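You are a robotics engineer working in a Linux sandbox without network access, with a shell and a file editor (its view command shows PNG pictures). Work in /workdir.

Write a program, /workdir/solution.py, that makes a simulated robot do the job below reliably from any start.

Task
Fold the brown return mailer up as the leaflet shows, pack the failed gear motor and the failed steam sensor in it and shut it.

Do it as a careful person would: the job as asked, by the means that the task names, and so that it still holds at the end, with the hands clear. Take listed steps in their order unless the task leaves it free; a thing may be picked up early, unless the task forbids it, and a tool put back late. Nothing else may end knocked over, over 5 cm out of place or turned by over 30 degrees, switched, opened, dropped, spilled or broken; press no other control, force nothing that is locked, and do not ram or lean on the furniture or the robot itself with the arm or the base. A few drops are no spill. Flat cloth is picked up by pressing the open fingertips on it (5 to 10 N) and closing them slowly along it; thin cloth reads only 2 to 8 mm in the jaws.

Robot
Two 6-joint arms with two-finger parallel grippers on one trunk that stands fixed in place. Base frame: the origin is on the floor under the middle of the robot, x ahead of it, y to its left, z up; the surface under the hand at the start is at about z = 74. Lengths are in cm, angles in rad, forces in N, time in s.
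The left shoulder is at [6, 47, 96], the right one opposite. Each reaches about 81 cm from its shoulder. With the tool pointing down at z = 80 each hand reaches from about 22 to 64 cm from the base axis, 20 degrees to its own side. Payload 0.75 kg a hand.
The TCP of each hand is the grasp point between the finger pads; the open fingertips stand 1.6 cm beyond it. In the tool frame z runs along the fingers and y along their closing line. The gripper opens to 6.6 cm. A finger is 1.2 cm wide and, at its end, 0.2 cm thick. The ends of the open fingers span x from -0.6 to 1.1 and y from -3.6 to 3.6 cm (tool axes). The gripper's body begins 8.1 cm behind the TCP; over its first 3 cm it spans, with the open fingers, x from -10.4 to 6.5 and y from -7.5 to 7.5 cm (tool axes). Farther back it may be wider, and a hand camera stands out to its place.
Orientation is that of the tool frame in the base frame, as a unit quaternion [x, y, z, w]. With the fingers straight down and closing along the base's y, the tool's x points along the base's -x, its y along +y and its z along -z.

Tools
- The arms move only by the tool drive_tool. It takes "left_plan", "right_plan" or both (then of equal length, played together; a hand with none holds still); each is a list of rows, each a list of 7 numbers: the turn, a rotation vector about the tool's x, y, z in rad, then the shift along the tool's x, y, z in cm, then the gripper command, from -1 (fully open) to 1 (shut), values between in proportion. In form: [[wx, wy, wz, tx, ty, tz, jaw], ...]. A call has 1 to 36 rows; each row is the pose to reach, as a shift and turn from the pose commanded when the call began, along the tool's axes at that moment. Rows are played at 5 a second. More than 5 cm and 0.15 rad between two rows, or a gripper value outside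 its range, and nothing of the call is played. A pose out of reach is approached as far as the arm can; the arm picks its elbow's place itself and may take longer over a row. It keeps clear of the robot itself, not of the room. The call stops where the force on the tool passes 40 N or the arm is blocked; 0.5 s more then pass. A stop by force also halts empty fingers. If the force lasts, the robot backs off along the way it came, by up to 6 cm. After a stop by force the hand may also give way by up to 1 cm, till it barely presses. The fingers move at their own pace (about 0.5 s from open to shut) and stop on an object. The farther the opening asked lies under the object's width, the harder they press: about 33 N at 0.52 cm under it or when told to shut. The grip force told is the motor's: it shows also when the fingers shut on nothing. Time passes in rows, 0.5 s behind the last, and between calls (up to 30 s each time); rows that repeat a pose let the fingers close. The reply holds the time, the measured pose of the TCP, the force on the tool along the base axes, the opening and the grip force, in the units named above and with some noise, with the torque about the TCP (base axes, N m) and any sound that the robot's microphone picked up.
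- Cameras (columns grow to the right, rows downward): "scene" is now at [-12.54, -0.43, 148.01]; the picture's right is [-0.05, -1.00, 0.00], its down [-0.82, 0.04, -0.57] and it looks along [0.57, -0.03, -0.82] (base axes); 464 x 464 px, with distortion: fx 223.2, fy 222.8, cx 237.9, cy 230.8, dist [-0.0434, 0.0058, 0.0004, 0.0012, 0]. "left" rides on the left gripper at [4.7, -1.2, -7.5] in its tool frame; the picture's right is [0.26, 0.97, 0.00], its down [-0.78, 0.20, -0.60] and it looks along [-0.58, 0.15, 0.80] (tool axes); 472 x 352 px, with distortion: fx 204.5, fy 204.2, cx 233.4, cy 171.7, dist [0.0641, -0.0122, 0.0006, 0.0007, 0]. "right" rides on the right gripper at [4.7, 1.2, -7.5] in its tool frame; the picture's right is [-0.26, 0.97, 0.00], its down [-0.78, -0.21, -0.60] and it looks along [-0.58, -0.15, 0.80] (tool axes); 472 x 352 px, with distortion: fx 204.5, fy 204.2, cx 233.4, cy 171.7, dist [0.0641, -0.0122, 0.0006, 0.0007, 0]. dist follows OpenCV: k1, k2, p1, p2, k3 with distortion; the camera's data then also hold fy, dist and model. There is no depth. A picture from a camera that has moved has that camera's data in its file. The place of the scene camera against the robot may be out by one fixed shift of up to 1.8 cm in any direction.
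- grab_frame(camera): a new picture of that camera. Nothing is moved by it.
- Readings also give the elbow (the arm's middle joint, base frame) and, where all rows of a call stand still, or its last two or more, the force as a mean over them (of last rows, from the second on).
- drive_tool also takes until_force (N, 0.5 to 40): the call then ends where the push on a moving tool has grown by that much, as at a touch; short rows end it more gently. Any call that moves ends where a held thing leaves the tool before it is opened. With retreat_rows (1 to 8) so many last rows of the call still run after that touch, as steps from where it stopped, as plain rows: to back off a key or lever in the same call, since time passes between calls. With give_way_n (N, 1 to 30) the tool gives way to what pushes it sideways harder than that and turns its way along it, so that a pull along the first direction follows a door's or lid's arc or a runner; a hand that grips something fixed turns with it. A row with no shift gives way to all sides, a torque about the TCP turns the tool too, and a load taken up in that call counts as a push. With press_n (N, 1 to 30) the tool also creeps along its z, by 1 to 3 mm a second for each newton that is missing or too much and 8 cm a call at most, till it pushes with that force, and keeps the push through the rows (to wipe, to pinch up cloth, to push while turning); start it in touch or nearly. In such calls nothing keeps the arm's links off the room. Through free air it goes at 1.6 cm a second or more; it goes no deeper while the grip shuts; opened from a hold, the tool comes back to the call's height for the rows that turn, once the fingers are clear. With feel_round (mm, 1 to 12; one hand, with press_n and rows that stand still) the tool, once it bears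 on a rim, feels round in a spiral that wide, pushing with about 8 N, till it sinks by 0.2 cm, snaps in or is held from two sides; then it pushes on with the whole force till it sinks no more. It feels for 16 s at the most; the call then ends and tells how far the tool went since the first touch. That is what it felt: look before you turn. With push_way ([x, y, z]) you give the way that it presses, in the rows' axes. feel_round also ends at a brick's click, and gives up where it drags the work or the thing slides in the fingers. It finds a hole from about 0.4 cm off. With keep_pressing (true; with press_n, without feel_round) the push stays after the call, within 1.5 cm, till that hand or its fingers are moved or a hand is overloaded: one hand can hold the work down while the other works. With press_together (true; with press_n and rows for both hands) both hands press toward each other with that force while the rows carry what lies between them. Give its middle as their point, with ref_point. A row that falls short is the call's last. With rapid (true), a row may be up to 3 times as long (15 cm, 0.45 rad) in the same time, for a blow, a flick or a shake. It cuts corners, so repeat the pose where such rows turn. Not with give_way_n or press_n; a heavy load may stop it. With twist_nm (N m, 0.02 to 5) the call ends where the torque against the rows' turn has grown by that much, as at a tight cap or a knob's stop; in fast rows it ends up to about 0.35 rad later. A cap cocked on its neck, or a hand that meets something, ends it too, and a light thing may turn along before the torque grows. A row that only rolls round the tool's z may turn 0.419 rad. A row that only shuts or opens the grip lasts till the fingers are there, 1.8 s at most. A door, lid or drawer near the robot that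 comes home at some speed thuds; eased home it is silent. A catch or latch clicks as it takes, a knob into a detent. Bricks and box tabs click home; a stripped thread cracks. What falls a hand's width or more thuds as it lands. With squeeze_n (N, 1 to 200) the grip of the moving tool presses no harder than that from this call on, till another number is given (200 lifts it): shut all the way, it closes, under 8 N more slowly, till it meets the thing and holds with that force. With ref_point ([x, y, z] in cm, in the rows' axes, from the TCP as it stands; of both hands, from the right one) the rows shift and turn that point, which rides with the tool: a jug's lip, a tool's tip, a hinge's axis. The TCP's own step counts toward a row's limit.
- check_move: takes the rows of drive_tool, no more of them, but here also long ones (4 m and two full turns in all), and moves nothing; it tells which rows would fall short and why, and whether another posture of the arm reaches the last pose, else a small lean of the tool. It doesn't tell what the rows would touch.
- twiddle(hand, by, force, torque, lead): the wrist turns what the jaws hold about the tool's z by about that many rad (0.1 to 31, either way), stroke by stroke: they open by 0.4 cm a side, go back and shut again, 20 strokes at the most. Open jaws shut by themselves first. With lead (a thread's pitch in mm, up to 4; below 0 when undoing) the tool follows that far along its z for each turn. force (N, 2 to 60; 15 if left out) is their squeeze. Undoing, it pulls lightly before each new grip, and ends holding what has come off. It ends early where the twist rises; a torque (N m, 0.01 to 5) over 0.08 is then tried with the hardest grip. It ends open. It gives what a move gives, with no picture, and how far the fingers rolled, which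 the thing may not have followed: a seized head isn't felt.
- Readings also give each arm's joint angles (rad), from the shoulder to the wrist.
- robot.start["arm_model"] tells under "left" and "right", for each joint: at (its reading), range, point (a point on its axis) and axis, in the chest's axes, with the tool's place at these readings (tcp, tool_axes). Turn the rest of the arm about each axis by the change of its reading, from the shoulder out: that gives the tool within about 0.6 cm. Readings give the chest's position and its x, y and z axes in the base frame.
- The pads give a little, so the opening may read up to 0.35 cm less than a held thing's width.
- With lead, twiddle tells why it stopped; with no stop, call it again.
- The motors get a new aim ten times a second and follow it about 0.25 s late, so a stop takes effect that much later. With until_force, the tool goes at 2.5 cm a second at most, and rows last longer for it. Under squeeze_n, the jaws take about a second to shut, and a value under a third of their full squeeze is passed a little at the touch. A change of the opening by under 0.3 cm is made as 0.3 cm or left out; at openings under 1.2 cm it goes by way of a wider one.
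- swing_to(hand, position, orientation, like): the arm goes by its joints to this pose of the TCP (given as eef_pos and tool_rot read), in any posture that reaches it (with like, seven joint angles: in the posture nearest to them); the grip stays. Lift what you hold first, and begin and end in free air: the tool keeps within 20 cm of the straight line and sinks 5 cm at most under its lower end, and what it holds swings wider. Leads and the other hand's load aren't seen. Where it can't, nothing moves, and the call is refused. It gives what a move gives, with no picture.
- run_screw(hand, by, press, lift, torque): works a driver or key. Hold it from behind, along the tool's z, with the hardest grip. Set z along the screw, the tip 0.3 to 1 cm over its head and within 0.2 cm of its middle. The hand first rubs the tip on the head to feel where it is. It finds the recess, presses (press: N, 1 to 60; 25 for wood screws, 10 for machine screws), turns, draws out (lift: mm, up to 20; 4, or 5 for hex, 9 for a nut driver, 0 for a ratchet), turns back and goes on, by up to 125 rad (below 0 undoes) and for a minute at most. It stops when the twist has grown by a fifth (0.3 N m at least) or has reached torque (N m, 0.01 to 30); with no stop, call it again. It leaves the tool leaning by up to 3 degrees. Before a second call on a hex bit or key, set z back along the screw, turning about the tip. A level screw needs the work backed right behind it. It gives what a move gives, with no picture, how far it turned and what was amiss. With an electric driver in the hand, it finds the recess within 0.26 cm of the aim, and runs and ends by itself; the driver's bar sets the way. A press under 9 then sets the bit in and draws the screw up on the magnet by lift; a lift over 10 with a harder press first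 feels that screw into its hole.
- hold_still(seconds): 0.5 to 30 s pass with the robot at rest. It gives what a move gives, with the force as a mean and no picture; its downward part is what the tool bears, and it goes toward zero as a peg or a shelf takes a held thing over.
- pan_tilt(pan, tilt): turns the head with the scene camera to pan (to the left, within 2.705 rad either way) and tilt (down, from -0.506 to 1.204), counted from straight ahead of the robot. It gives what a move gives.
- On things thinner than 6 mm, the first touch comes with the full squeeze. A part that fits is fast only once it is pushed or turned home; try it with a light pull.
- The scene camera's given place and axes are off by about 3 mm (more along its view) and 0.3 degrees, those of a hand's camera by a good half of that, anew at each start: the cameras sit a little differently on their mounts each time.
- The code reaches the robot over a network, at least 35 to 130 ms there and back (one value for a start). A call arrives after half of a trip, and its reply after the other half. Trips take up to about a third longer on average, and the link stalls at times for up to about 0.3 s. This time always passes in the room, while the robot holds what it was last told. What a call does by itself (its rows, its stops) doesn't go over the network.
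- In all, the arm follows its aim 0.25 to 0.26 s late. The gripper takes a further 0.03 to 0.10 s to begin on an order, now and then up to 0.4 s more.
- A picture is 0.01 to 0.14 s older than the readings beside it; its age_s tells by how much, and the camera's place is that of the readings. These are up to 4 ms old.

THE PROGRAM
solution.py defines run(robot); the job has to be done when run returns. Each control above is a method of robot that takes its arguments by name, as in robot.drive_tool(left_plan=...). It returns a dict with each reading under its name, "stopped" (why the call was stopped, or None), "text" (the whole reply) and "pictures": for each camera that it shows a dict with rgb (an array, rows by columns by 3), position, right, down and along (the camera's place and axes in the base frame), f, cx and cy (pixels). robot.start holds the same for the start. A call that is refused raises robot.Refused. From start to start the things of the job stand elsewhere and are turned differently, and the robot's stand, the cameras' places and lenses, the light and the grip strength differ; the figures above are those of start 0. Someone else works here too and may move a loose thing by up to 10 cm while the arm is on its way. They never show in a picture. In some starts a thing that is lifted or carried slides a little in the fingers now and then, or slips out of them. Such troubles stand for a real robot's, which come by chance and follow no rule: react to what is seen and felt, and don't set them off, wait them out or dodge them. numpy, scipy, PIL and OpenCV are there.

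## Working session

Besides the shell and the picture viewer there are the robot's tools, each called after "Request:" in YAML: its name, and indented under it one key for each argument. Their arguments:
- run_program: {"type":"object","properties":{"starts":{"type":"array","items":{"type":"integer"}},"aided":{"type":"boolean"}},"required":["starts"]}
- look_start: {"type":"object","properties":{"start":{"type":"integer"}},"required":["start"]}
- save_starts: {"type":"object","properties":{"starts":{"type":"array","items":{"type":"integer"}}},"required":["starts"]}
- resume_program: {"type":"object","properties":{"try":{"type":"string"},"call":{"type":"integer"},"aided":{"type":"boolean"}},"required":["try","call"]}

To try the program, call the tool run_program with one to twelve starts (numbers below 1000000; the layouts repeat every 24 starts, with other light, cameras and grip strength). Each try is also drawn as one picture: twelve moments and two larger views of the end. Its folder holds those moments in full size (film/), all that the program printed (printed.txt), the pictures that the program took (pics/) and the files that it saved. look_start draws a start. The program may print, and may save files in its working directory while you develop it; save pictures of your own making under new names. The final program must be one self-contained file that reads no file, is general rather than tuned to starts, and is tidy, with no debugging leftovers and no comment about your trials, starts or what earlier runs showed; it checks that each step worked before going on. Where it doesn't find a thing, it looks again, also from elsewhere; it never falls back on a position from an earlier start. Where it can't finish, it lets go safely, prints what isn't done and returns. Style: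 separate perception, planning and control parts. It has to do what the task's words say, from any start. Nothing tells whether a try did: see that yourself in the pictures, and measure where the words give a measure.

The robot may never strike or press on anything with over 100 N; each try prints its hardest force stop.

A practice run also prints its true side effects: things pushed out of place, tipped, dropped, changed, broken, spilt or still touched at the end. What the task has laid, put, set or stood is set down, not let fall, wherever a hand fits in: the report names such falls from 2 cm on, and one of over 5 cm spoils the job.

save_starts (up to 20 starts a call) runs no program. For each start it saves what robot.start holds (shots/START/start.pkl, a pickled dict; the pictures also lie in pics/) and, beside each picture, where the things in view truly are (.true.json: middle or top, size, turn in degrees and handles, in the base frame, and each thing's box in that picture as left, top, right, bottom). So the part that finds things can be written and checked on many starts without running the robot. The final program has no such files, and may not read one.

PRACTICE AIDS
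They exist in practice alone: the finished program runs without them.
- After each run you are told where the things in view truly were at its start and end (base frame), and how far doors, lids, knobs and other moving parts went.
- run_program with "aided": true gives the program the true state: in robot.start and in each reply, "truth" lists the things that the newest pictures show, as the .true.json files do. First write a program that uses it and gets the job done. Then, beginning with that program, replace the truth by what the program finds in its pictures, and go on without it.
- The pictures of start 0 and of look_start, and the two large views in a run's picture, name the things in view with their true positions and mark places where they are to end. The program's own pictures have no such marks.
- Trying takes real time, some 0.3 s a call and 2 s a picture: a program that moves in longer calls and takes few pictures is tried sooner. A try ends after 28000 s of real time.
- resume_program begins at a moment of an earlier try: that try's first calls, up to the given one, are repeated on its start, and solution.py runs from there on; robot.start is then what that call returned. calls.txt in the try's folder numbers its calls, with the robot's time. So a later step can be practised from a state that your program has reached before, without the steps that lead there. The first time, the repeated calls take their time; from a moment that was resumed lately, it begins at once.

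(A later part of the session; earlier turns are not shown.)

```bash
cd /workdir; cat src/c_see.py
```

```text
from b_model import *  #dev


# ---------------------------------------------------------------------------------------------------------------------
# Perception
# ---------------------------------------------------------------------------------------------------------------------

CAMERA_ERRORS = {
    "scene": vec(1, 1, 1, 0.005, 0.005, 0.005),
    LEFT: vec(*[0.03] * 6, *[0.15] * 3, *[0.003] * 3),
    RIGHT: vec(*[0.03] * 6, *[0.15] * 3, *[0.003] * 3),
}


class Outline:
    """Points round every panel of the flat blank, with the edge's direction and the creases that carry each point."""

    def __init__(self):
        points, tangents, self.slices = [], [], {}
        for name, panel in PANELS.items():
            first, outline = len(points), np.c_[panel[3], np.zeros(len(panel[3]))]
            for a, b in zip(outline, np.roll(outline, -1, axis=0)):
                count = int(np.linalg.norm(b - a) / 0.5) + 1
                points += list(np.linspace(a, b, count, endpoint=False))
                tangents += [unit(b - a) * (k > 0) for k in range(count)]
            self.slices[name] = slice(first, len(points))
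        self.points, self.tangents = np.array(points), np.array(tangents)
        x, y = self.points[:, 0], self.points[:, 1]
        notch, tabs = (abs(x) < 1.3) & (y < -10.5), (abs(x) > 20) & (abs(y) < 1.2)
        self.straight = self.tangents.any(axis=1) & ~notch & ~tabs
        self.carried = np.zeros((len(points), len(CREASES)), bool)
        for name, part in self.slices.items():
            while name != "floor":
                self.carried[part, CREASES.index(name)] = True
                name = PANELS[name][0]

    def place(self, frames):
        """The points on the card's two faces, and the tangents, in the base frame."""
        faces, tangents = np.zeros((2, *self.points.shape)), np.zeros_like(self.points)
        for name, part in self.slices.items():
            R, t = frames[name]
            faces[0, part] = self.points[part] @ R.T + t
            faces[1, part] = faces[0, part] + CARD * R[:, 2]
            tangents[part] = self.tangents[part] @ R.T
        return faces, tangents


OUTLINE = Outline()


def sample(image, pixels):
    """Values of an image at a 2-D array of pixel positions; 0 outside the image."""
    return cv2.remap(image, pixels.astype(np.float32), None, cv2.INTER_LINEAR)


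class View:
    """A picture with the true pose of its camera, and which pixels show card, the background or the robot."""

    def __init__(self, camera, picture, arms, errors):
        self.camera = camera
        self.focal, self.centre = vec(picture["f"], picture["fy"]), vec(picture["cx"], picture["cy"])
        self.distortion = vec(*picture["dist"])
        self.given = (vec(*picture["position"]), np.column_stack([picture[k] for k in ("right", "down", "along")]))
        self.carrier = (arms[camera].kin, arms[camera].q) if camera in arms else None
        self.place(errors[camera])

        rgb = cv2.GaussianBlur(np.float32(picture["rgb"]), (0, 0), 0.7) + 2
        self.shape = rgb.shape[:2]
        self.light, blue = rgb[..., :2].mean(axis=2), rgb[..., 2]
        grey = np.percentile((self.light / blue)[self.light > 25], 30)
        self.warmth = np.log(self.light / (grey * blue))
        self.brown = self.light - grey * blue

        hulls = []
        for name, arm in arms.items():
            pose = arm.pose().opened(arm.width)
            hulls += finger_hulls(pose) + ([] if name == camera else body_hulls(pose) + arm.kin.link_hulls(arm.q))
        margin = np.ones((5, 5) if camera == "scene" else (11, 11))
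        self.clear = 1 - cv2.dilate(self.fill([self.project(hull) for hull in hulls]), margin)
        self.card = self.clear * np.clip((self.warmth - 0.17) / 0.08, -1, 1)

    def place(self, error, wobble=np.zeros(6)):
        """Sets the pose from the camera's fixed errors and this picture's own; notes how it depends on the first."""
        position, axes = self.given
        R, self.by_error = np.eye(3), np.eye(6)
        if self.carrier:
            kin, q = self.carrier
            D, t = kin.displacement(q, error[:6])
            position, axes = D @ position + t, D @ axes
            p, R, J = kin.chain(q + error[:6])
            J[:3] -= cross_matrix(position - p) @ J[3:]
            self.by_error = np.hstack([J, np.kron(np.eye(2), R)])
        self.position = position + R @ error[-6:-3] + wobble[:3]
        self.axes = from_rotvec(R @ error[-3:] + wobble[3:]) @ axes

    def project(self, points):
        """Pixel positions; points behind the camera land far outside the picture."""
        local = (points - self.position) @ self.axes
        flat = local[..., :2] / np.maximum(local[..., 2:], 0.3)
        k1, k2, p1, p2, _ = self.distortion
        x, y = np.moveaxis(np.clip(flat, -1.5, 1.5), -1, 0)
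        r = np.minimum(x * x + y * y, 2.5)
        skew = np.stack([2 * p1 * x * y + p2 * (r + 2 * x * x), p1 * (r + 2 * y * y) + 2 * p2 * x * y], axis=-1)
        return self.centre + self.focal * (flat * (1 + k1 * r + k2 * r * r)[..., None] + skew)

    def on_plane(self, pixels, height):
        """The points at this height that the pixels show."""
        matrix = np.array([[self.focal[0], 0, self.centre[0]], [0, self.focal[1], self.centre[1]], [0, 0, 1]])
        flat = cv2.undistortPoints(np.float64(pixels).reshape(-1, 1, 2), matrix, self.distortion).reshape(-1, 2)
        rays = np.c_[flat, np.ones(len(flat))] @ self.axes.T
        return self.position + rays * (height - self.position[2]) / rays[:, 2:]

    def fill(self, groups, zoom=1):
        """A mask of the convex hulls of groups of pixel positions."""
        mask = np.zeros(np.multiply(self.shape, zoom), np.uint8)
        for pixels in groups:
            fixed = np.round(np.clip(pixels.reshape(-1, 2), -9000, 9000) * zoom * 16).astype(np.int32)
            cv2.fillConvexPoly(mask, cv2.convexHull(fixed), 1, shift=4)
        return mask.astype(np.float32)

    def silhouette(self, faces, zoom=1):
        pixels = self.project(faces)
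        return self.fill([pixels[:, part] for part in OUTLINE.slices.values()], zoom)

    def rim(self, faces, tangents):
        """The outline points that lie in plain sight on the silhouette: their indices, places, pixels and normals."""
        pixels = self.project(faces)
        along = self.project(faces[0] + 0.05 * tangents) - pixels[0]
        normals = unit(along[:, ::-1] * (1, -1) + 1e-9)
        for part in OUTLINE.slices.values():
            outward = pixels[0, part] - pixels[0, part].mean(axis=0)
            normals[part] *= np.sign((normals[part] * outward).sum(axis=1, keepdims=True))
        outer = ((pixels * normals).sum(axis=2).argmax(axis=0), np.arange(len(normals)))
        points, pixels = faces[outer], pixels[outer]
        probes = pixels[:, None] + normals[:, None] * vec(-2, 1.2, 2.2, 3.2)[:, None]
        covered = sample(self.silhouette(faces, zoom=2), 2 * probes) > 0.5
        good = OUTLINE.straight & covered[:, 0] & ~covered[:, 1:].any(axis=1)
        good &= (sample(self.clear, probes) > 0.99).all(axis=1) & ((points - self.position) @ self.axes[:, 2] > 4)
        good &= np.linalg.norm(along, axis=1) > 0.02
        return np.flatnonzero(good), points[good], pixels[good], normals[good]

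    def edge_offsets(self, pixels, normals, radius):
        """How far out along each normal the card ends, and whether such an end was found."""
        steps = np.arange(-radius - 3, radius + 3.01, 0.5)
        probes = pixels[:, None] + normals[:, None] * steps[:, None]
        sums = np.cumsum(sample(self.card, probes), axis=1)
        contrast = (sums[:, 5:-7] - sums[:, :-12] - sums[:, 11:-1] + sums[:, 6:-6]) / 5
        best = (contrast - 0.5 * abs(steps[6:-6]) / radius).argmax(axis=1)
        rows, window = np.arange(len(best))[:, None], best[:, None] + 6 + np.arange(-4, 5)
        brown = sample(self.brown, probes)
        drop = np.maximum(brown[rows, window - 1] - brown[rows, window + 1], 1e-3) ** 3
        return (drop * steps[window]).sum(axis=1) / drop.sum(axis=1), contrast[rows[:, 0], best] > 1.2

    def sensitivity(self, points, normals):
        """Pixels along each normal for each cm that the point moves along the base axes."""
        local = (points - self.position) @ self.axes
        across = normals * self.focal / local[:, 2:]
        return np.c_[across, -(across * local[:, :2]).sum(axis=1) / local[:, 2]] @ self.axes.T


def doubt(shift=1.0, heading=5.0, lift=0.03, tilt=0.2, creases=None):
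    """Standard deviations for a fit: the floor's shift and turn, then the creases' angles."""
    angles = {**dict.fromkeys(CREASES, 1.0), **(creases or {})}
    return np.r_[shift, shift, lift, np.radians([tilt, tilt, heading, *angles.values()])]


FLAT = doubt(10, 20, 0.01, 0.01, dict.fromkeys(CREASES, 0.01))


def adjusted(mailer, change):
    angles = {name: mailer.angles[name] + np.degrees(by) for name, by in zip(CREASES, change[6:])}
    return Mailer(mailer.origin + change[:3], from_rotvec(change[3:6]) @ mailer.axes, angles)


def fit(views, expected, spread, errors, start=None, reaches=(1.5, 1.0, 0.7, 0.5, 0.4), calibrate=False):
    """Fits the mailer's silhouette to the views, searching so many cm round it in turn; to calibrate, the errors too.

    Returns the mailer, the share of the silhouette that agrees with the pictures, and the standard deviations left.
    """
    blocks = {"mailer": spread}
    for view in views:
        blocks[view] = np.repeat((0.03, 0.0003) if view.camera == "scene" else (0.08, 0.003), 3)
    if calibrate:
        blocks.update(CAMERA_ERRORS)
    ends = np.cumsum([len(block) for block in blocks.values()])
    slots = {key: slice(end - len(block), end) for (key, block), end in zip(blocks.items(), ends)}
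    stiffness, x = np.concatenate(list(blocks.values())) ** -2.0, np.zeros(ends[-1])
    if start:
        x[slots["mailer"]] = np.r_[start.origin - expected.origin, rotvec(start.axes @ expected.axes.T),
                                   np.radians([start.angles[name] - expected.angles[name] for name in CREASES])]

    for reach in reaches:
        mailer = adjusted(expected, x[slots["mailer"]])
        frames = mailer.frames()
        faces, tangents = OUTLINE.place(frames)
        hinges = np.array([frames[name][0] @ vec(*PANELS[name][2], 0) for name in CREASES])
        pivots = np.array([frames[name][0] @ vec(*PANELS[name][1], MID) + frames[name][1] for name in CREASES])
        rows, misses, noises, count = [np.zeros((0, len(x)))], [[]], [[]], 1
        for view in views:
            view.place(x[slots[view.camera]] if calibrate else errors[view.camera], x[slots[view]])
            index, points, pixels, normals = view.rim(faces, tangents)
            if not len(index):
                continue
            g = view.sensitivity(points, normals)
            scale = np.linalg.norm(g, axis=1)
            offsets, found = view.edge_offsets(pixels, normals, int(np.clip(reach * np.median(scale), 2, 40)))
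            row = np.zeros((len(index), len(x)))
            by_crease = np.cross(points, g) @ hinges.T - g @ np.cross(hinges, pivots).T
            row[:, slots["mailer"]] = np.c_[g, np.cross(points - mailer.origin, g), by_crease * OUTLINE.carried[index]]
            row[:, slots[view]] = -np.c_[g, np.cross(points - view.position, g)]
            if calibrate:
                row[:, slots[view.camera]] = row[:, slots[view]] @ view.by_error
            rows.append((row / scale[:, None])[found])
            misses.append((offsets / scale)[found])
            noises.append(np.hypot(0.25 / scale, 0.06)[found])
            count += len(index)
        J, miss, noise = np.vstack(rows), np.concatenate(misses), np.concatenate(noises)
        step = np.zeros(len(x))
        for width in vec(1, 0.7, 0.5, 0.4) * reach:
            weight = 0.2 / noise ** 2 / (1 + ((miss - J @ step) / np.hypot(width, noise)) ** 2) ** 2
            information = J.T @ (J * weight[:, None]) + np.diag(stiffness)
            step = np.linalg.solve(information, J.T @ (weight * miss) - stiffness * x)
        x += step

    if calibrate:
        errors.update({camera: x[slots[camera]] for camera in CAMERA_ERRORS})
    agreement = np.count_nonzero(abs(miss - J @ step) < 3 * noise) / count
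    left = np.sqrt(np.diag(np.linalg.inv(information)))[slots["mailer"]]
    return adjusted(expected, x[slots["mailer"]]), agreement, left


def search_place(view, mailer, reach, turns):
    """The place on the table, up to so many cm and these turns away, where the mailer best covers the card seen."""
    def best_shift(guess, radius):
        mask = view.silhouette(OUTLINE.place(guess.frames())[0])
        template = 2 * mask - cv2.dilate(mask, np.ones((7, 7)))
        x, y, w, h = cv2.boundingRect(np.uint8(template != 0))
        if min(w, h) < 10:
            return -1, guess
        area = np.pad(view.card, radius)[y:y + h + 2 * radius, x:x + w + 2 * radius]
        scores = cv2.matchTemplate(area, template[y:y + h, x:x + w], cv2.TM_CCORR) / abs(template).sum()
        _, score, _, at = cv2.minMaxLoc(scores)
        origin = view.on_plane(view.project(guess.origin) + at - radius, guess.origin[2])[0]
        return score, replace(guess, origin=origin)

    radius = int(reach * view.focal[0] / np.linalg.norm(mailer.origin - view.position))
    rough = [best_shift(mailer.moved(0, by), radius)[1] for by in turns]
    return max((best_shift(guess, 6) for guess in rough), key=lambda found: found[0])[1]


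def search_angles(views, mailer, options):
    """Of several sets of crease angles, the one with which the mailer best covers the card seen."""
    def cover(guess):
        faces = OUTLINE.place(guess.frames())[0]
        return sum((view.silhouette(faces) * view.card).sum() * ((view.position - guess.origin) ** 2).sum()
                   for view in views)

    return max((mailer.folded(angles) for angles in options), key=cover)


def find_part(view, part, near, reach):
    """The middle of a part that lies within reach of a point, and the heading of its length; None if it is not seen."""
    cell = 0.25 if view.camera == "scene" else 0.1
    steps = np.arange(-reach - 6, reach + 6, cell)
    grid = np.stack(np.meshgrid(near[0] + steps, near[1] + steps, [TABLE + part.height / 2], indexing="ij"), axis=-1)
    grid = grid[:, :, 0]
    clear, light, warmth = (sample(image, view.project(grid)) for image in (view.clear, view.light, view.warmth))
    clear = clear > 0.99
    plain = clear & (abs(warmth) < 0.12)
    if np.count_nonzero(plain) < 100:
        return None
    pale = (light > 1.45 * np.percentile(light[plain], 40)) & (warmth < 0.12)
    blue = warmth < -0.3
    disc = cv2.getStructuringElement(cv2.MORPH_ELLIPSE, (int(0.7 / cell) | 1,) * 2)
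    mask = cv2.morphologyEx(np.uint8((pale | blue) & clear), cv2.MORPH_CLOSE, disc)
    mask = cv2.morphologyEx(mask, cv2.MORPH_OPEN, disc)
    found = []
    for contour in cv2.findContours(mask, cv2.RETR_EXTERNAL, cv2.CHAIN_APPROX_NONE)[0]:
        blob = cv2.fillConvexPoly(np.zeros_like(mask), cv2.convexHull(contour), 1)
        inside = blob > 0
        points = grid[inside]
        spreads, ways = np.linalg.eigh(np.cov(points[:, :2].T))
        width, length = 3.7 * np.sqrt(spreads)
        middle = points.mean(axis=0)
        distance = np.linalg.norm(middle[:2] - near[:2])
        if (-0.7 < width - part.width < 2.0 and -0.9 < length - part.length < 2.2 and distance < reach
                and (blue[inside].mean() > 0.15) == part.blue and clear[cv2.dilate(blob, np.ones((3, 3))) > 0].all()):
            found.append((distance, middle, np.degrees(np.arctan2(ways[1, 1], ways[0, 1]))))
    return min(found, key=lambda candidate: candidate[0])[1:] if found else None


class Eyes:
    """Takes pictures and keeps track of the mailer and the parts."""
    AGREEMENT = 0.6

    def __init__(self, hands):
        self.hands = hands
        self.errors = {camera: np.zeros(len(spread)) for camera, spread in CAMERA_ERRORS.items()}
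        self.mailer = Mailer(vec(0, 0, 0), np.eye(3)).placed(42, 0, 0)
        self.usual = dict(self.mailer.angles)
        self.scene = None

    def view(self, camera):
        picture = self.hands.call("grab_frame", camera=camera)["pictures"][camera]
        view = View(camera, picture, self.hands.arms, self.errors)
        if camera == "scene":
            self.scene = view
        return view

    def expect(self, angles):
        """Notes the angles at which creases are expected from now on."""
        self.usual.update(angles)
        self.mailer = self.mailer.folded(angles)

    def find_blank(self):
        view = self.view("scene")
        guess = search_place(view, self.mailer, 24, range(-180, 180, 6))
        blank, agreement, _ = fit([view], guess, FLAT, dict(self.errors), calibrate=True)
        require(agreement > self.AGREEMENT, "the flat mailer is not to be seen")
        self.mailer = blank.levelled().folded(self.usual)

    def calibrate(self, views):
        """Finds the arms' and cameras' fixed errors from many views of the flat blank."""
        errors = dict(self.errors)
        blank, agreement, _ = fit(views, self.mailer, FLAT, errors, calibrate=True,
                                  reaches=(3, 3, 2.5, 2, 1.5, 1, 0.7, 0.5, 0.4, 0.3))
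        require(agreement > self.AGREEMENT, "the views of the flat mailer do not agree")
        self.mailer, self.errors = blank.levelled().folded(self.usual), errors
        for name, arm in self.hands.arms.items():
            arm.offset = errors[name][:6]
            arm.rebase()

    def look(self, cameras, unknown=(), aloft=False):
        """Measures the mailer. Unknown lists sets of crease angles to try where the usual ones may not hold."""
        views = [self.view(camera) for camera in ("scene", *cameras)]
        creases = {name: 2 if angle == 0 else 5 for name, angle in self.usual.items()}
        creases.update({name: 25 for angles in unknown for name in angles})
        spread = doubt(3, 10, *((0.8, 4) if aloft else (0.1, 1)), creases)
        base = (self.mailer if aloft else self.mailer.levelled()).folded(self.usual)
        best = (0, None)
        for reach, turns in ((0, ()), (4, range(-12, 13, 4)), (15, range(-48, 49, 4))):
            guess = search_place(views[0], base, reach, turns) if reach else base
            if unknown:
                guess = fit(views, guess, spread, self.errors, reaches=(1.5, 1.0))[0].folded(self.usual)
                guess = search_angles(views, guess, unknown)
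            mailer, agreement, _ = fit(views, guess, spread, self.errors)
            best = max(best, (agreement, mailer), key=lambda found: found[0])
            if agreement > 0.8:
                break
        require(best[0] > self.AGREEMENT, "the mailer does not look as it should")
        self.mailer = best[1]
        return self.mailer
```

```bash
cd /workdir; cat src/d_plan.py src/e_ctl.py
```

```text
from c_see import *  #dev


# ---------------------------------------------------------------------------------------------------------------------
# Planning. Poses are given in the frame of a panel, with X mirrored for the left hand so that it points to that hand.
# ---------------------------------------------------------------------------------------------------------------------

FORE, AFT, INWARD = (0, -1, 0), (0, 1, 0), (-1, 0, 0)


def attitude(aim, pitch, roll, bank):
    """Tool axes: aim from +X towards +Y, pitch below level, roll about the fingers, bank about the aim."""
    return turn(UP, aim) @ turn([1, 0, 0], bank) @ turn([0, 1, 0], 90 + pitch) @ turn(UP, roll)


class Stance:
    """Poses of one hand on a panel. Aim 0 points across to the other arm's side, aim 90 towards the lid."""

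    def __init__(self, hand, mailer, panel="floor"):
        self.hand = hand
        self.axes, self.origin = mailer.frames()[panel]
        self.mirror = vec(SIDE[hand], 1, 1)

    def way(self, *v):
        return self.axes @ (self.mirror * v)

    def orientation(self, aim, pitch, roll=0, bank=0):
        if self.hand == RIGHT:
            aim, roll, bank = 180 - aim, -roll, -bank
        return self.axes @ attitude(aim, pitch, roll, bank)

    def tip_offset(self, R, opening, finger):
        """From the TCP to the fingertip that lies farthest along `finger` (None: between the tips)."""
        sign = 0 if finger is None else np.sign(R[:, 1] @ self.way(*finger))
        return R @ vec(0, sign * opening / 2, TIP_AHEAD)

    def __call__(self, tip, pose, opening=0.0, finger=None):
        R = self.orientation(*pose)
        return Goal(self.origin + self.way(*tip) - self.tip_offset(R, opening, finger), R, opening)

    def local(self, point):
        return self.mirror * (self.axes.T @ (point - self.origin))

    def tip(self, arm, finger=None):
        pose = arm.pose()
        return self.local(pose.p + self.tip_offset(pose.R, arm.width, finger))


@dataclass(frozen=True)
class Pinch:
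    """A grip on a panel by its faces: the fingertips' place on the flat blank, and the fingers' slope to its X."""
    hand: str
    panel: str
    x: float
    y: float
    slope: float

    def goal(self, mailer, opening=0.0):
        pose = (0, self.slope, 0, -90 * np.sign(self.y))
        return Stance(self.hand, mailer, self.panel)((self.x, self.y, MID), pose, opening)

    def as_taken(self, mailer, arm):
        x, y, _ = Stance(self.hand, mailer, self.panel).tip(arm)
        return replace(self, x=x, y=y)


def front_pinch(hand):
    return Pinch(hand, "front", 2.2, -8.8, 55)


def lid_pinch(hand):
    return Pinch(hand, "lid", 5.6, 11.58, 30)


FIRST_PINCH = Pinch(RIGHT, "front", 2.8, -8.7, 78)
WING_PINCH = Pinch(RIGHT, "right wing", 9.9, 16, 14)
OVERFOLD = 144
ATTEMPTS = 4

# Places (x, y, heading) on the table where the arms have room for each kind of work.
FRONT_WALL_PLACE = (34, 0, -22)
BACK_WALL_PLACE = (35, 1, 18)
SIDE_PLACE = {LEFT: (39, 0, -12), RIGHT: (39, 0, 12)}
LID_PLACE = (36, 0, 0)

SURVEY = [((15, 0, 16), (0, 85, 0)), ((15, 8, 14), (-15, 75, 0)), ((15, -4, 10), (5, 80, 20)),
          ((18, 0, 7), (0, 80, 70)), ((16, 2, 8), (-15, 60, 0)), ((20, 0, 10), (0, 55, -45)),
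          ((14, 6, 9), (-25, 35, -30))]


def lookout(hand, mailer):
    """Where a free hand waits, clear of the mailer and with its camera on it."""
    return Stance(hand, mailer.levelled())((18, 0, 18), (0, 62), FULL_OPENING)


def propped(mailer, lift):
    """The mailer with its front crease lifted and the far end of the blank on the table."""
    level = mailer.levelled()
    tilt, crease = turn(level.axes[:, 0], -np.degrees(lift / 30.2)), level.axes @ vec(0, -4.9, 0)
    return replace(level, origin=level.origin + crease - tilt @ crease + lift * UP, axes=tilt @ level.axes)


def ear_bend(wall):
    """How far the back ear is bent while it leads its wall, so that the hand stays off the table and within reach."""
    return np.interp(wall, (0, 20, 45, 90, 143), (50, 46, 34, 5, -22))


def arc(start, end, step=4.0):
    return np.linspace(start, end, int(abs(end - start) / step) + 2)[1:]


@dataclass(frozen=True)
class Sweep:
    """Folds a side flap over onto its panel: one finger pushes it round, and then the jaws squeeze the two together."""
    panel: str
    crease: float
    y: float
    slope: float
    openings: tuple
    degrees_per_newton: float
    depth: float
    way_out: tuple

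    def pushing_pose(self, stance, angle, gap, opening):
        tip = (self.crease + 3 * cosd(angle) + gap * sind(angle), self.y, MID + 3 * sind(angle) - gap * cosd(angle))
        return stance(tip, (0, self.slope, 0, -90 * np.sign(self.y)), opening, UP)

    def approach(self, stance):
        behind = self.pushing_pose(stance, 0, 2.0, self.openings[0])
        return [behind.shifted(stance.way(5.5, 3.5 * np.sign(self.y), -0.4)), behind]

    def stroke(self, stance):
        return [self.pushing_pose(stance, angle, np.interp(angle, (0, 40), (0.9, 0.25)),
                                  np.interp(angle, (95, 125), self.openings))
                .pushing((0.5 + angle / self.degrees_per_newton) * stance.way(-sind(angle), 0, cosd(angle)))
                for angle in np.linspace(10, 125, 12)]

    def round_both(self, stance, opening):
        tip = (self.crease - self.depth, self.y, MID + opening / 2 - 0.18)
        return stance(tip, (0, self.slope, 0, -90 * np.sign(self.y)), opening)

    def squeeze(self, stance):
        return [self.round_both(stance, 2.2), self.round_both(stance, 1.3), self.round_both(stance, 0.8).opened(0)]

    def leave(self, stance):
        return [self.round_both(stance, opening).shifted(stance.way(out, up * np.sign(self.y), -0.3))
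                for opening, out, up in self.way_out]


OVER_THE_EAR = ((2, 0, 0), (4.5, 0, 0), (5.3, 2.5, 3.2), (5.3, 8, 5))
EAR_SWEEPS = {"front": Sweep("front", 8, -8.3, 31, (4.2, 3.3), 50, 2.25, OVER_THE_EAR),
              "back": Sweep("back", 8, 8.3, 31, (4.2, 3.3), 50, 2.25, OVER_THE_EAR)}
WING_SWEEP = Sweep("lid", 7.2, 16, 14, (6.6, 4.5), 35, 2.7, ((3, 0, 0), (5.5, 1.5, 0), (6, 7, 2)))


def scraper(stance, x, z, pitch=40):
    """The shut fingers at a point of the side wall's cross-section."""
    return stance((x, -1, z), (0, pitch, -90))


def span(stance, upper, lower, bank=0):
    """The two fingertips at two points (X, Z) of the side wall's cross-section."""
    across, middle = vec(*lower) - upper, (vec(*lower) + upper) / 2
    pitch = np.degrees(np.arctan2(across[0], -across[1]))
    return stance((middle[0], -1.1, middle[1]), (0, pitch, -90, bank), np.linalg.norm(across))


def rolling_path(stance):
    """One finger keeps the outer wall upright while the other takes the inner wall over the top and down."""
    return [span(stance, *pose).pushing(stance.way(-2, 0, 0)) for pose in [
        ((6.3, 9), (10.3, 4.3)), ((4.4, 8), (8.5, 3.2)), ((4.1, 6), (8.5, 3.2), 7), ((4.3, 4.2), (8.5, 3), 15),
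        ((5, 3.2), (8.5, 3), 19), ((6.2, 3), (8.5, 3), 19), ((6.9, 3), (8.5, 3), 19)]]


def packing_pose(hand, frame, x, y, z, opening):
    """The fingers close along X; the hand leans away from the lid."""
    return Stance(hand, frame)((x, y, z), (90, 76, 180), opening)


def flap_point(hand, mailer, lid, flap, along, gap):
    """A point so far along the tuck flap and off its outer face, in the floor's frame."""
    R, t = mailer.folded({"lid": lid, "flap": flap}).frames()["flap"]
    return Stance(hand, mailer).local(R @ vec(0, 20.18 + along, MID - gap) + t)


def flap_push(hand, mailer, angle, gap):
    """The front finger behind the tuck flap, which stands at this angle; the lid gives a little on the way."""
    lid, along = np.interp(angle, (0, 15, 70, 110), (0, 6, 6, 2)), np.interp(angle, (50, 120), (3.9, 3.2))
    tip = flap_point(hand, mailer, lid, angle, along, gap)
    return Stance(hand, mailer)(tip, (0, 60, 0, -4), np.interp(angle, (90, 120), (6.6, 4.4)), FORE)


def straddle(hand, mailer, lid, flap):
    """One fingertip on the tuck flap and the other on the back of the lid."""
    bank = min(32, lid - (180 - flap) / 2 + 12)
    stance, front = Stance(hand, mailer), flap_point(hand, mailer, lid, flap, 3.2, 0.15)
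    R, t = mailer.folded({"lid": lid}).frames()["lid"]
    normal, across = stance.axes.T @ R[:, 2], vec(0, cosd(bank), sind(bank))
    opening = (stance.local(t) - front) @ normal / (across @ normal)
    return stance(front + across * opening / 2, (0, 60, 0, bank), opening)
from d_plan import *  #dev


# ---------------------------------------------------------------------------------------------------------------------
# Control
# ---------------------------------------------------------------------------------------------------------------------

class Stopped(Trouble):
    """The robot has cut a move short."""


class Arm:
    """One arm: its readings, its calibration, and what it was last told."""
    FRICTION_LAG = vec(1.5, 11, 7.5, 2, 4, 1) * 1e-3
    STIFFNESS = vec(60, 240, 210, 30, 100, 15) * 100

    def __init__(self, name, start):
        self.name = name
        self.kin = Kinematics(start["arm_model"][name], np.round(start["chest position"], 1))
        self.offset = np.zeros(6)
        self.read(start)
        self.opening = self.width
        self.lag = np.zeros(6)
        self.rebase()

    def read(self, reply):
        self.q = np.array(reply[self.name + "_joint angles"])[Kinematics.JOINTS]
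        self.read_p = np.array(reply[self.name + "_eef_pos"])
        self.read_R = Rotation.from_quat(reply[self.name + "_tool_rot"]).as_matrix()
        self.width = reply[self.name + "_gripper_width"]

    def pose(self):
        """Where the tool truly is."""
        D, t = self.kin.displacement(self.q, self.offset)
        return Goal(D @ self.read_p + t, D @ self.read_R, self.opening)

    def rebase(self):
        """Take the present pose as the commanded one; any load on the tool stays."""
        D, t = self.kin.displacement(self.q, self.lag)
        self.command = (D @ self.read_p + t, D @ self.read_R)
        self.goal = self.pose()
        self.goal_q = self.q + self.offset

    def command_for(self, goal):
        """The pose to command so that the tool truly comes to rest at the goal."""
        q, miss = self.kin.solve(goal.p, goal.R, self.goal_q)
        require(miss < 0.5, f"the {self.name} hand cannot reach {goal.p.round(1)}")
        self.lag = np.clip(self.lag + 3 * (q - self.goal_q), -self.FRICTION_LAG, self.FRICTION_LAG)
        self.goal, self.goal_q = goal, q
        give = self.kin.chain(q)[2][:3].T @ goal.force / self.STIFFNESS
        D, t = self.kin.displacement(q, self.lag + give - self.offset)
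        return D @ goal.p + t, D @ goal.R


def jaw_command(opening):
    return float(np.clip(1 - 2 * opening / FULL_OPENING, -1, 1))


def as_lists(paths):
    return {name: [path] if isinstance(path, Goal) else list(path) for name, path in paths.items()}


class Hands:
    """Moves the two tools through true poses."""

    def __init__(self, robot):
        self.robot = robot
        self.arms = {name: Arm(name, robot.start) for name in SIDE}
        self.clicks = 0

    def __getitem__(self, name):
        return self.arms[name]

    def call(self, tool, **arguments):
        try:
            reply = getattr(self.robot, tool)(**arguments)
        except self.robot.Refused as refusal:
            for arm in self.arms.values():
                arm.rebase()
            raise Trouble(f"the robot refused {tool}: {refusal}") from refusal
        self.clicks += "click" in reply["text"]
        for arm in self.arms.values():
            if arm.name + "_eef_pos" in reply:
                arm.read(reply)
            if reply.get("stopped") or any(key.startswith(arm.name + " hand out of reach") for key in reply):
                arm.lag = np.zeros(6)
                arm.rebase()
        if reply.get("stopped"):
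            raise Stopped(reply["stopped"])
        return reply

    def rows(self, paths, step):
        """The poses to command, row by row, for lists of goals that are played together."""
        rows = {name: [] for name in paths}
        for i in range(max(map(len, paths.values()))):
            legs = {name: (self[name].goal, path[min(i, len(path) - 1)]) for name, path in paths.items()}
            count = int(max(max(np.linalg.norm(b.p - a.p) / step, np.linalg.norm(rotvec(a.R.T @ b.R)) / 0.11,
                                np.linalg.norm(b.force - a.force) / 8) for a, b in legs.values())) + 1
            for name, (a, b) in legs.items():
                goals = [between(a, b, k / count) for k in range(1, count + 1)]
                rows[name] += [(*self[name].command_for(goal), goal.opening) for goal in goals]
        return rows

    def move(self, paths, step=3.0, **options):
        """Plays goals, one or a list for each hand, in rows of at most so many cm."""
        paths = as_lists(paths)
        try:
            rows = self.rows(paths, step)
        except Trouble:
            for name in paths:
                self[name].rebase()
            raise
        for first in range(0, max(map(len, rows.values())), 36):
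            plans = {}
            for name in paths:
                arm, part = self[name], rows[name][first:first + 36]
                p0, R0 = arm.command
                plans[name + "_plan"] = [[*map(float, rotvec(R0.T @ R)), *map(float, R0.T @ (p - p0)),
                                          jaw_command(opening)] for p, R, opening in part]
                arm.command, arm.opening = part[-1][:2], part[-1][2]
            self.call("drive_tool", **plans, **options)

    def reach(self, paths, step=3.0, within=0.15, corrections=1):
        """Like move, but corrects until the tools are measured to be at the last goals."""
        paths = as_lists(paths)
        for _ in range(1 + corrections):
            for name in paths:
                self[name].rebase()
            self.move(paths, step)
            paths = {name: path[-1:] for name, path in paths.items() if self.miss(name, path[-1]) > within}
            if not paths:
                break

    def miss(self, name, goal):
        pose = self[name].pose()
        return max(np.linalg.norm(pose.p - goal.p), 4 * np.linalg.norm(rotvec(pose.R.T @ goal.R)))

    def press(self, name, way, newtons, rows=8, shift=(0, 0, 0), path=None, **options):
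        """Pushes along a direction with a force, and meanwhile shifts or moves as a path does from its start."""
        arm = self[name]
        here, q = arm.pose(), arm.q
        path = path or [here.shifted(np.asarray(shift) * k / rows) for k in range(rows + 1)]
        plan = [[*map(float, rotvec(here.R.T @ goal.R @ path[0].R.T @ here.R)),
                 *map(float, here.R.T @ (goal.p - path[0].p)), jaw_command(goal.opening)] for goal in path[1:]]
        arm.opening = path[-1].opening
        self.call("drive_tool", **{name + "_plan": plan}, push_way=list(map(float, here.R.T @ unit(way))),
                  press_n=newtons, **options)
        arm.lag = np.clip(arm.lag + 3 * (arm.q - q), -arm.FRICTION_LAG, arm.FRICTION_LAG)
        arm.rebase()

    def swing(self, name, goal, flipped=False):
        """Goes to a pose by the joints, with the wrist bent the usual way or flipped."""
        arm = self[name]
        q = arm.kin.posture(goal, flipped)
        D, t = arm.kin.displacement(q, -arm.offset)
        self.call("swing_to", hand=name, position=list(map(float, D @ goal.p + t)),
                  orientation=list(map(float, Rotation.from_matrix(D @ goal.R).as_quat())),
                  like=list(map(float, np.insert(q - arm.offset, 2, 0))))
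        arm.lag = np.zeros(6)
        arm.rebase()

    def wait(self, seconds):
        self.call("hold_still", seconds=seconds)
```

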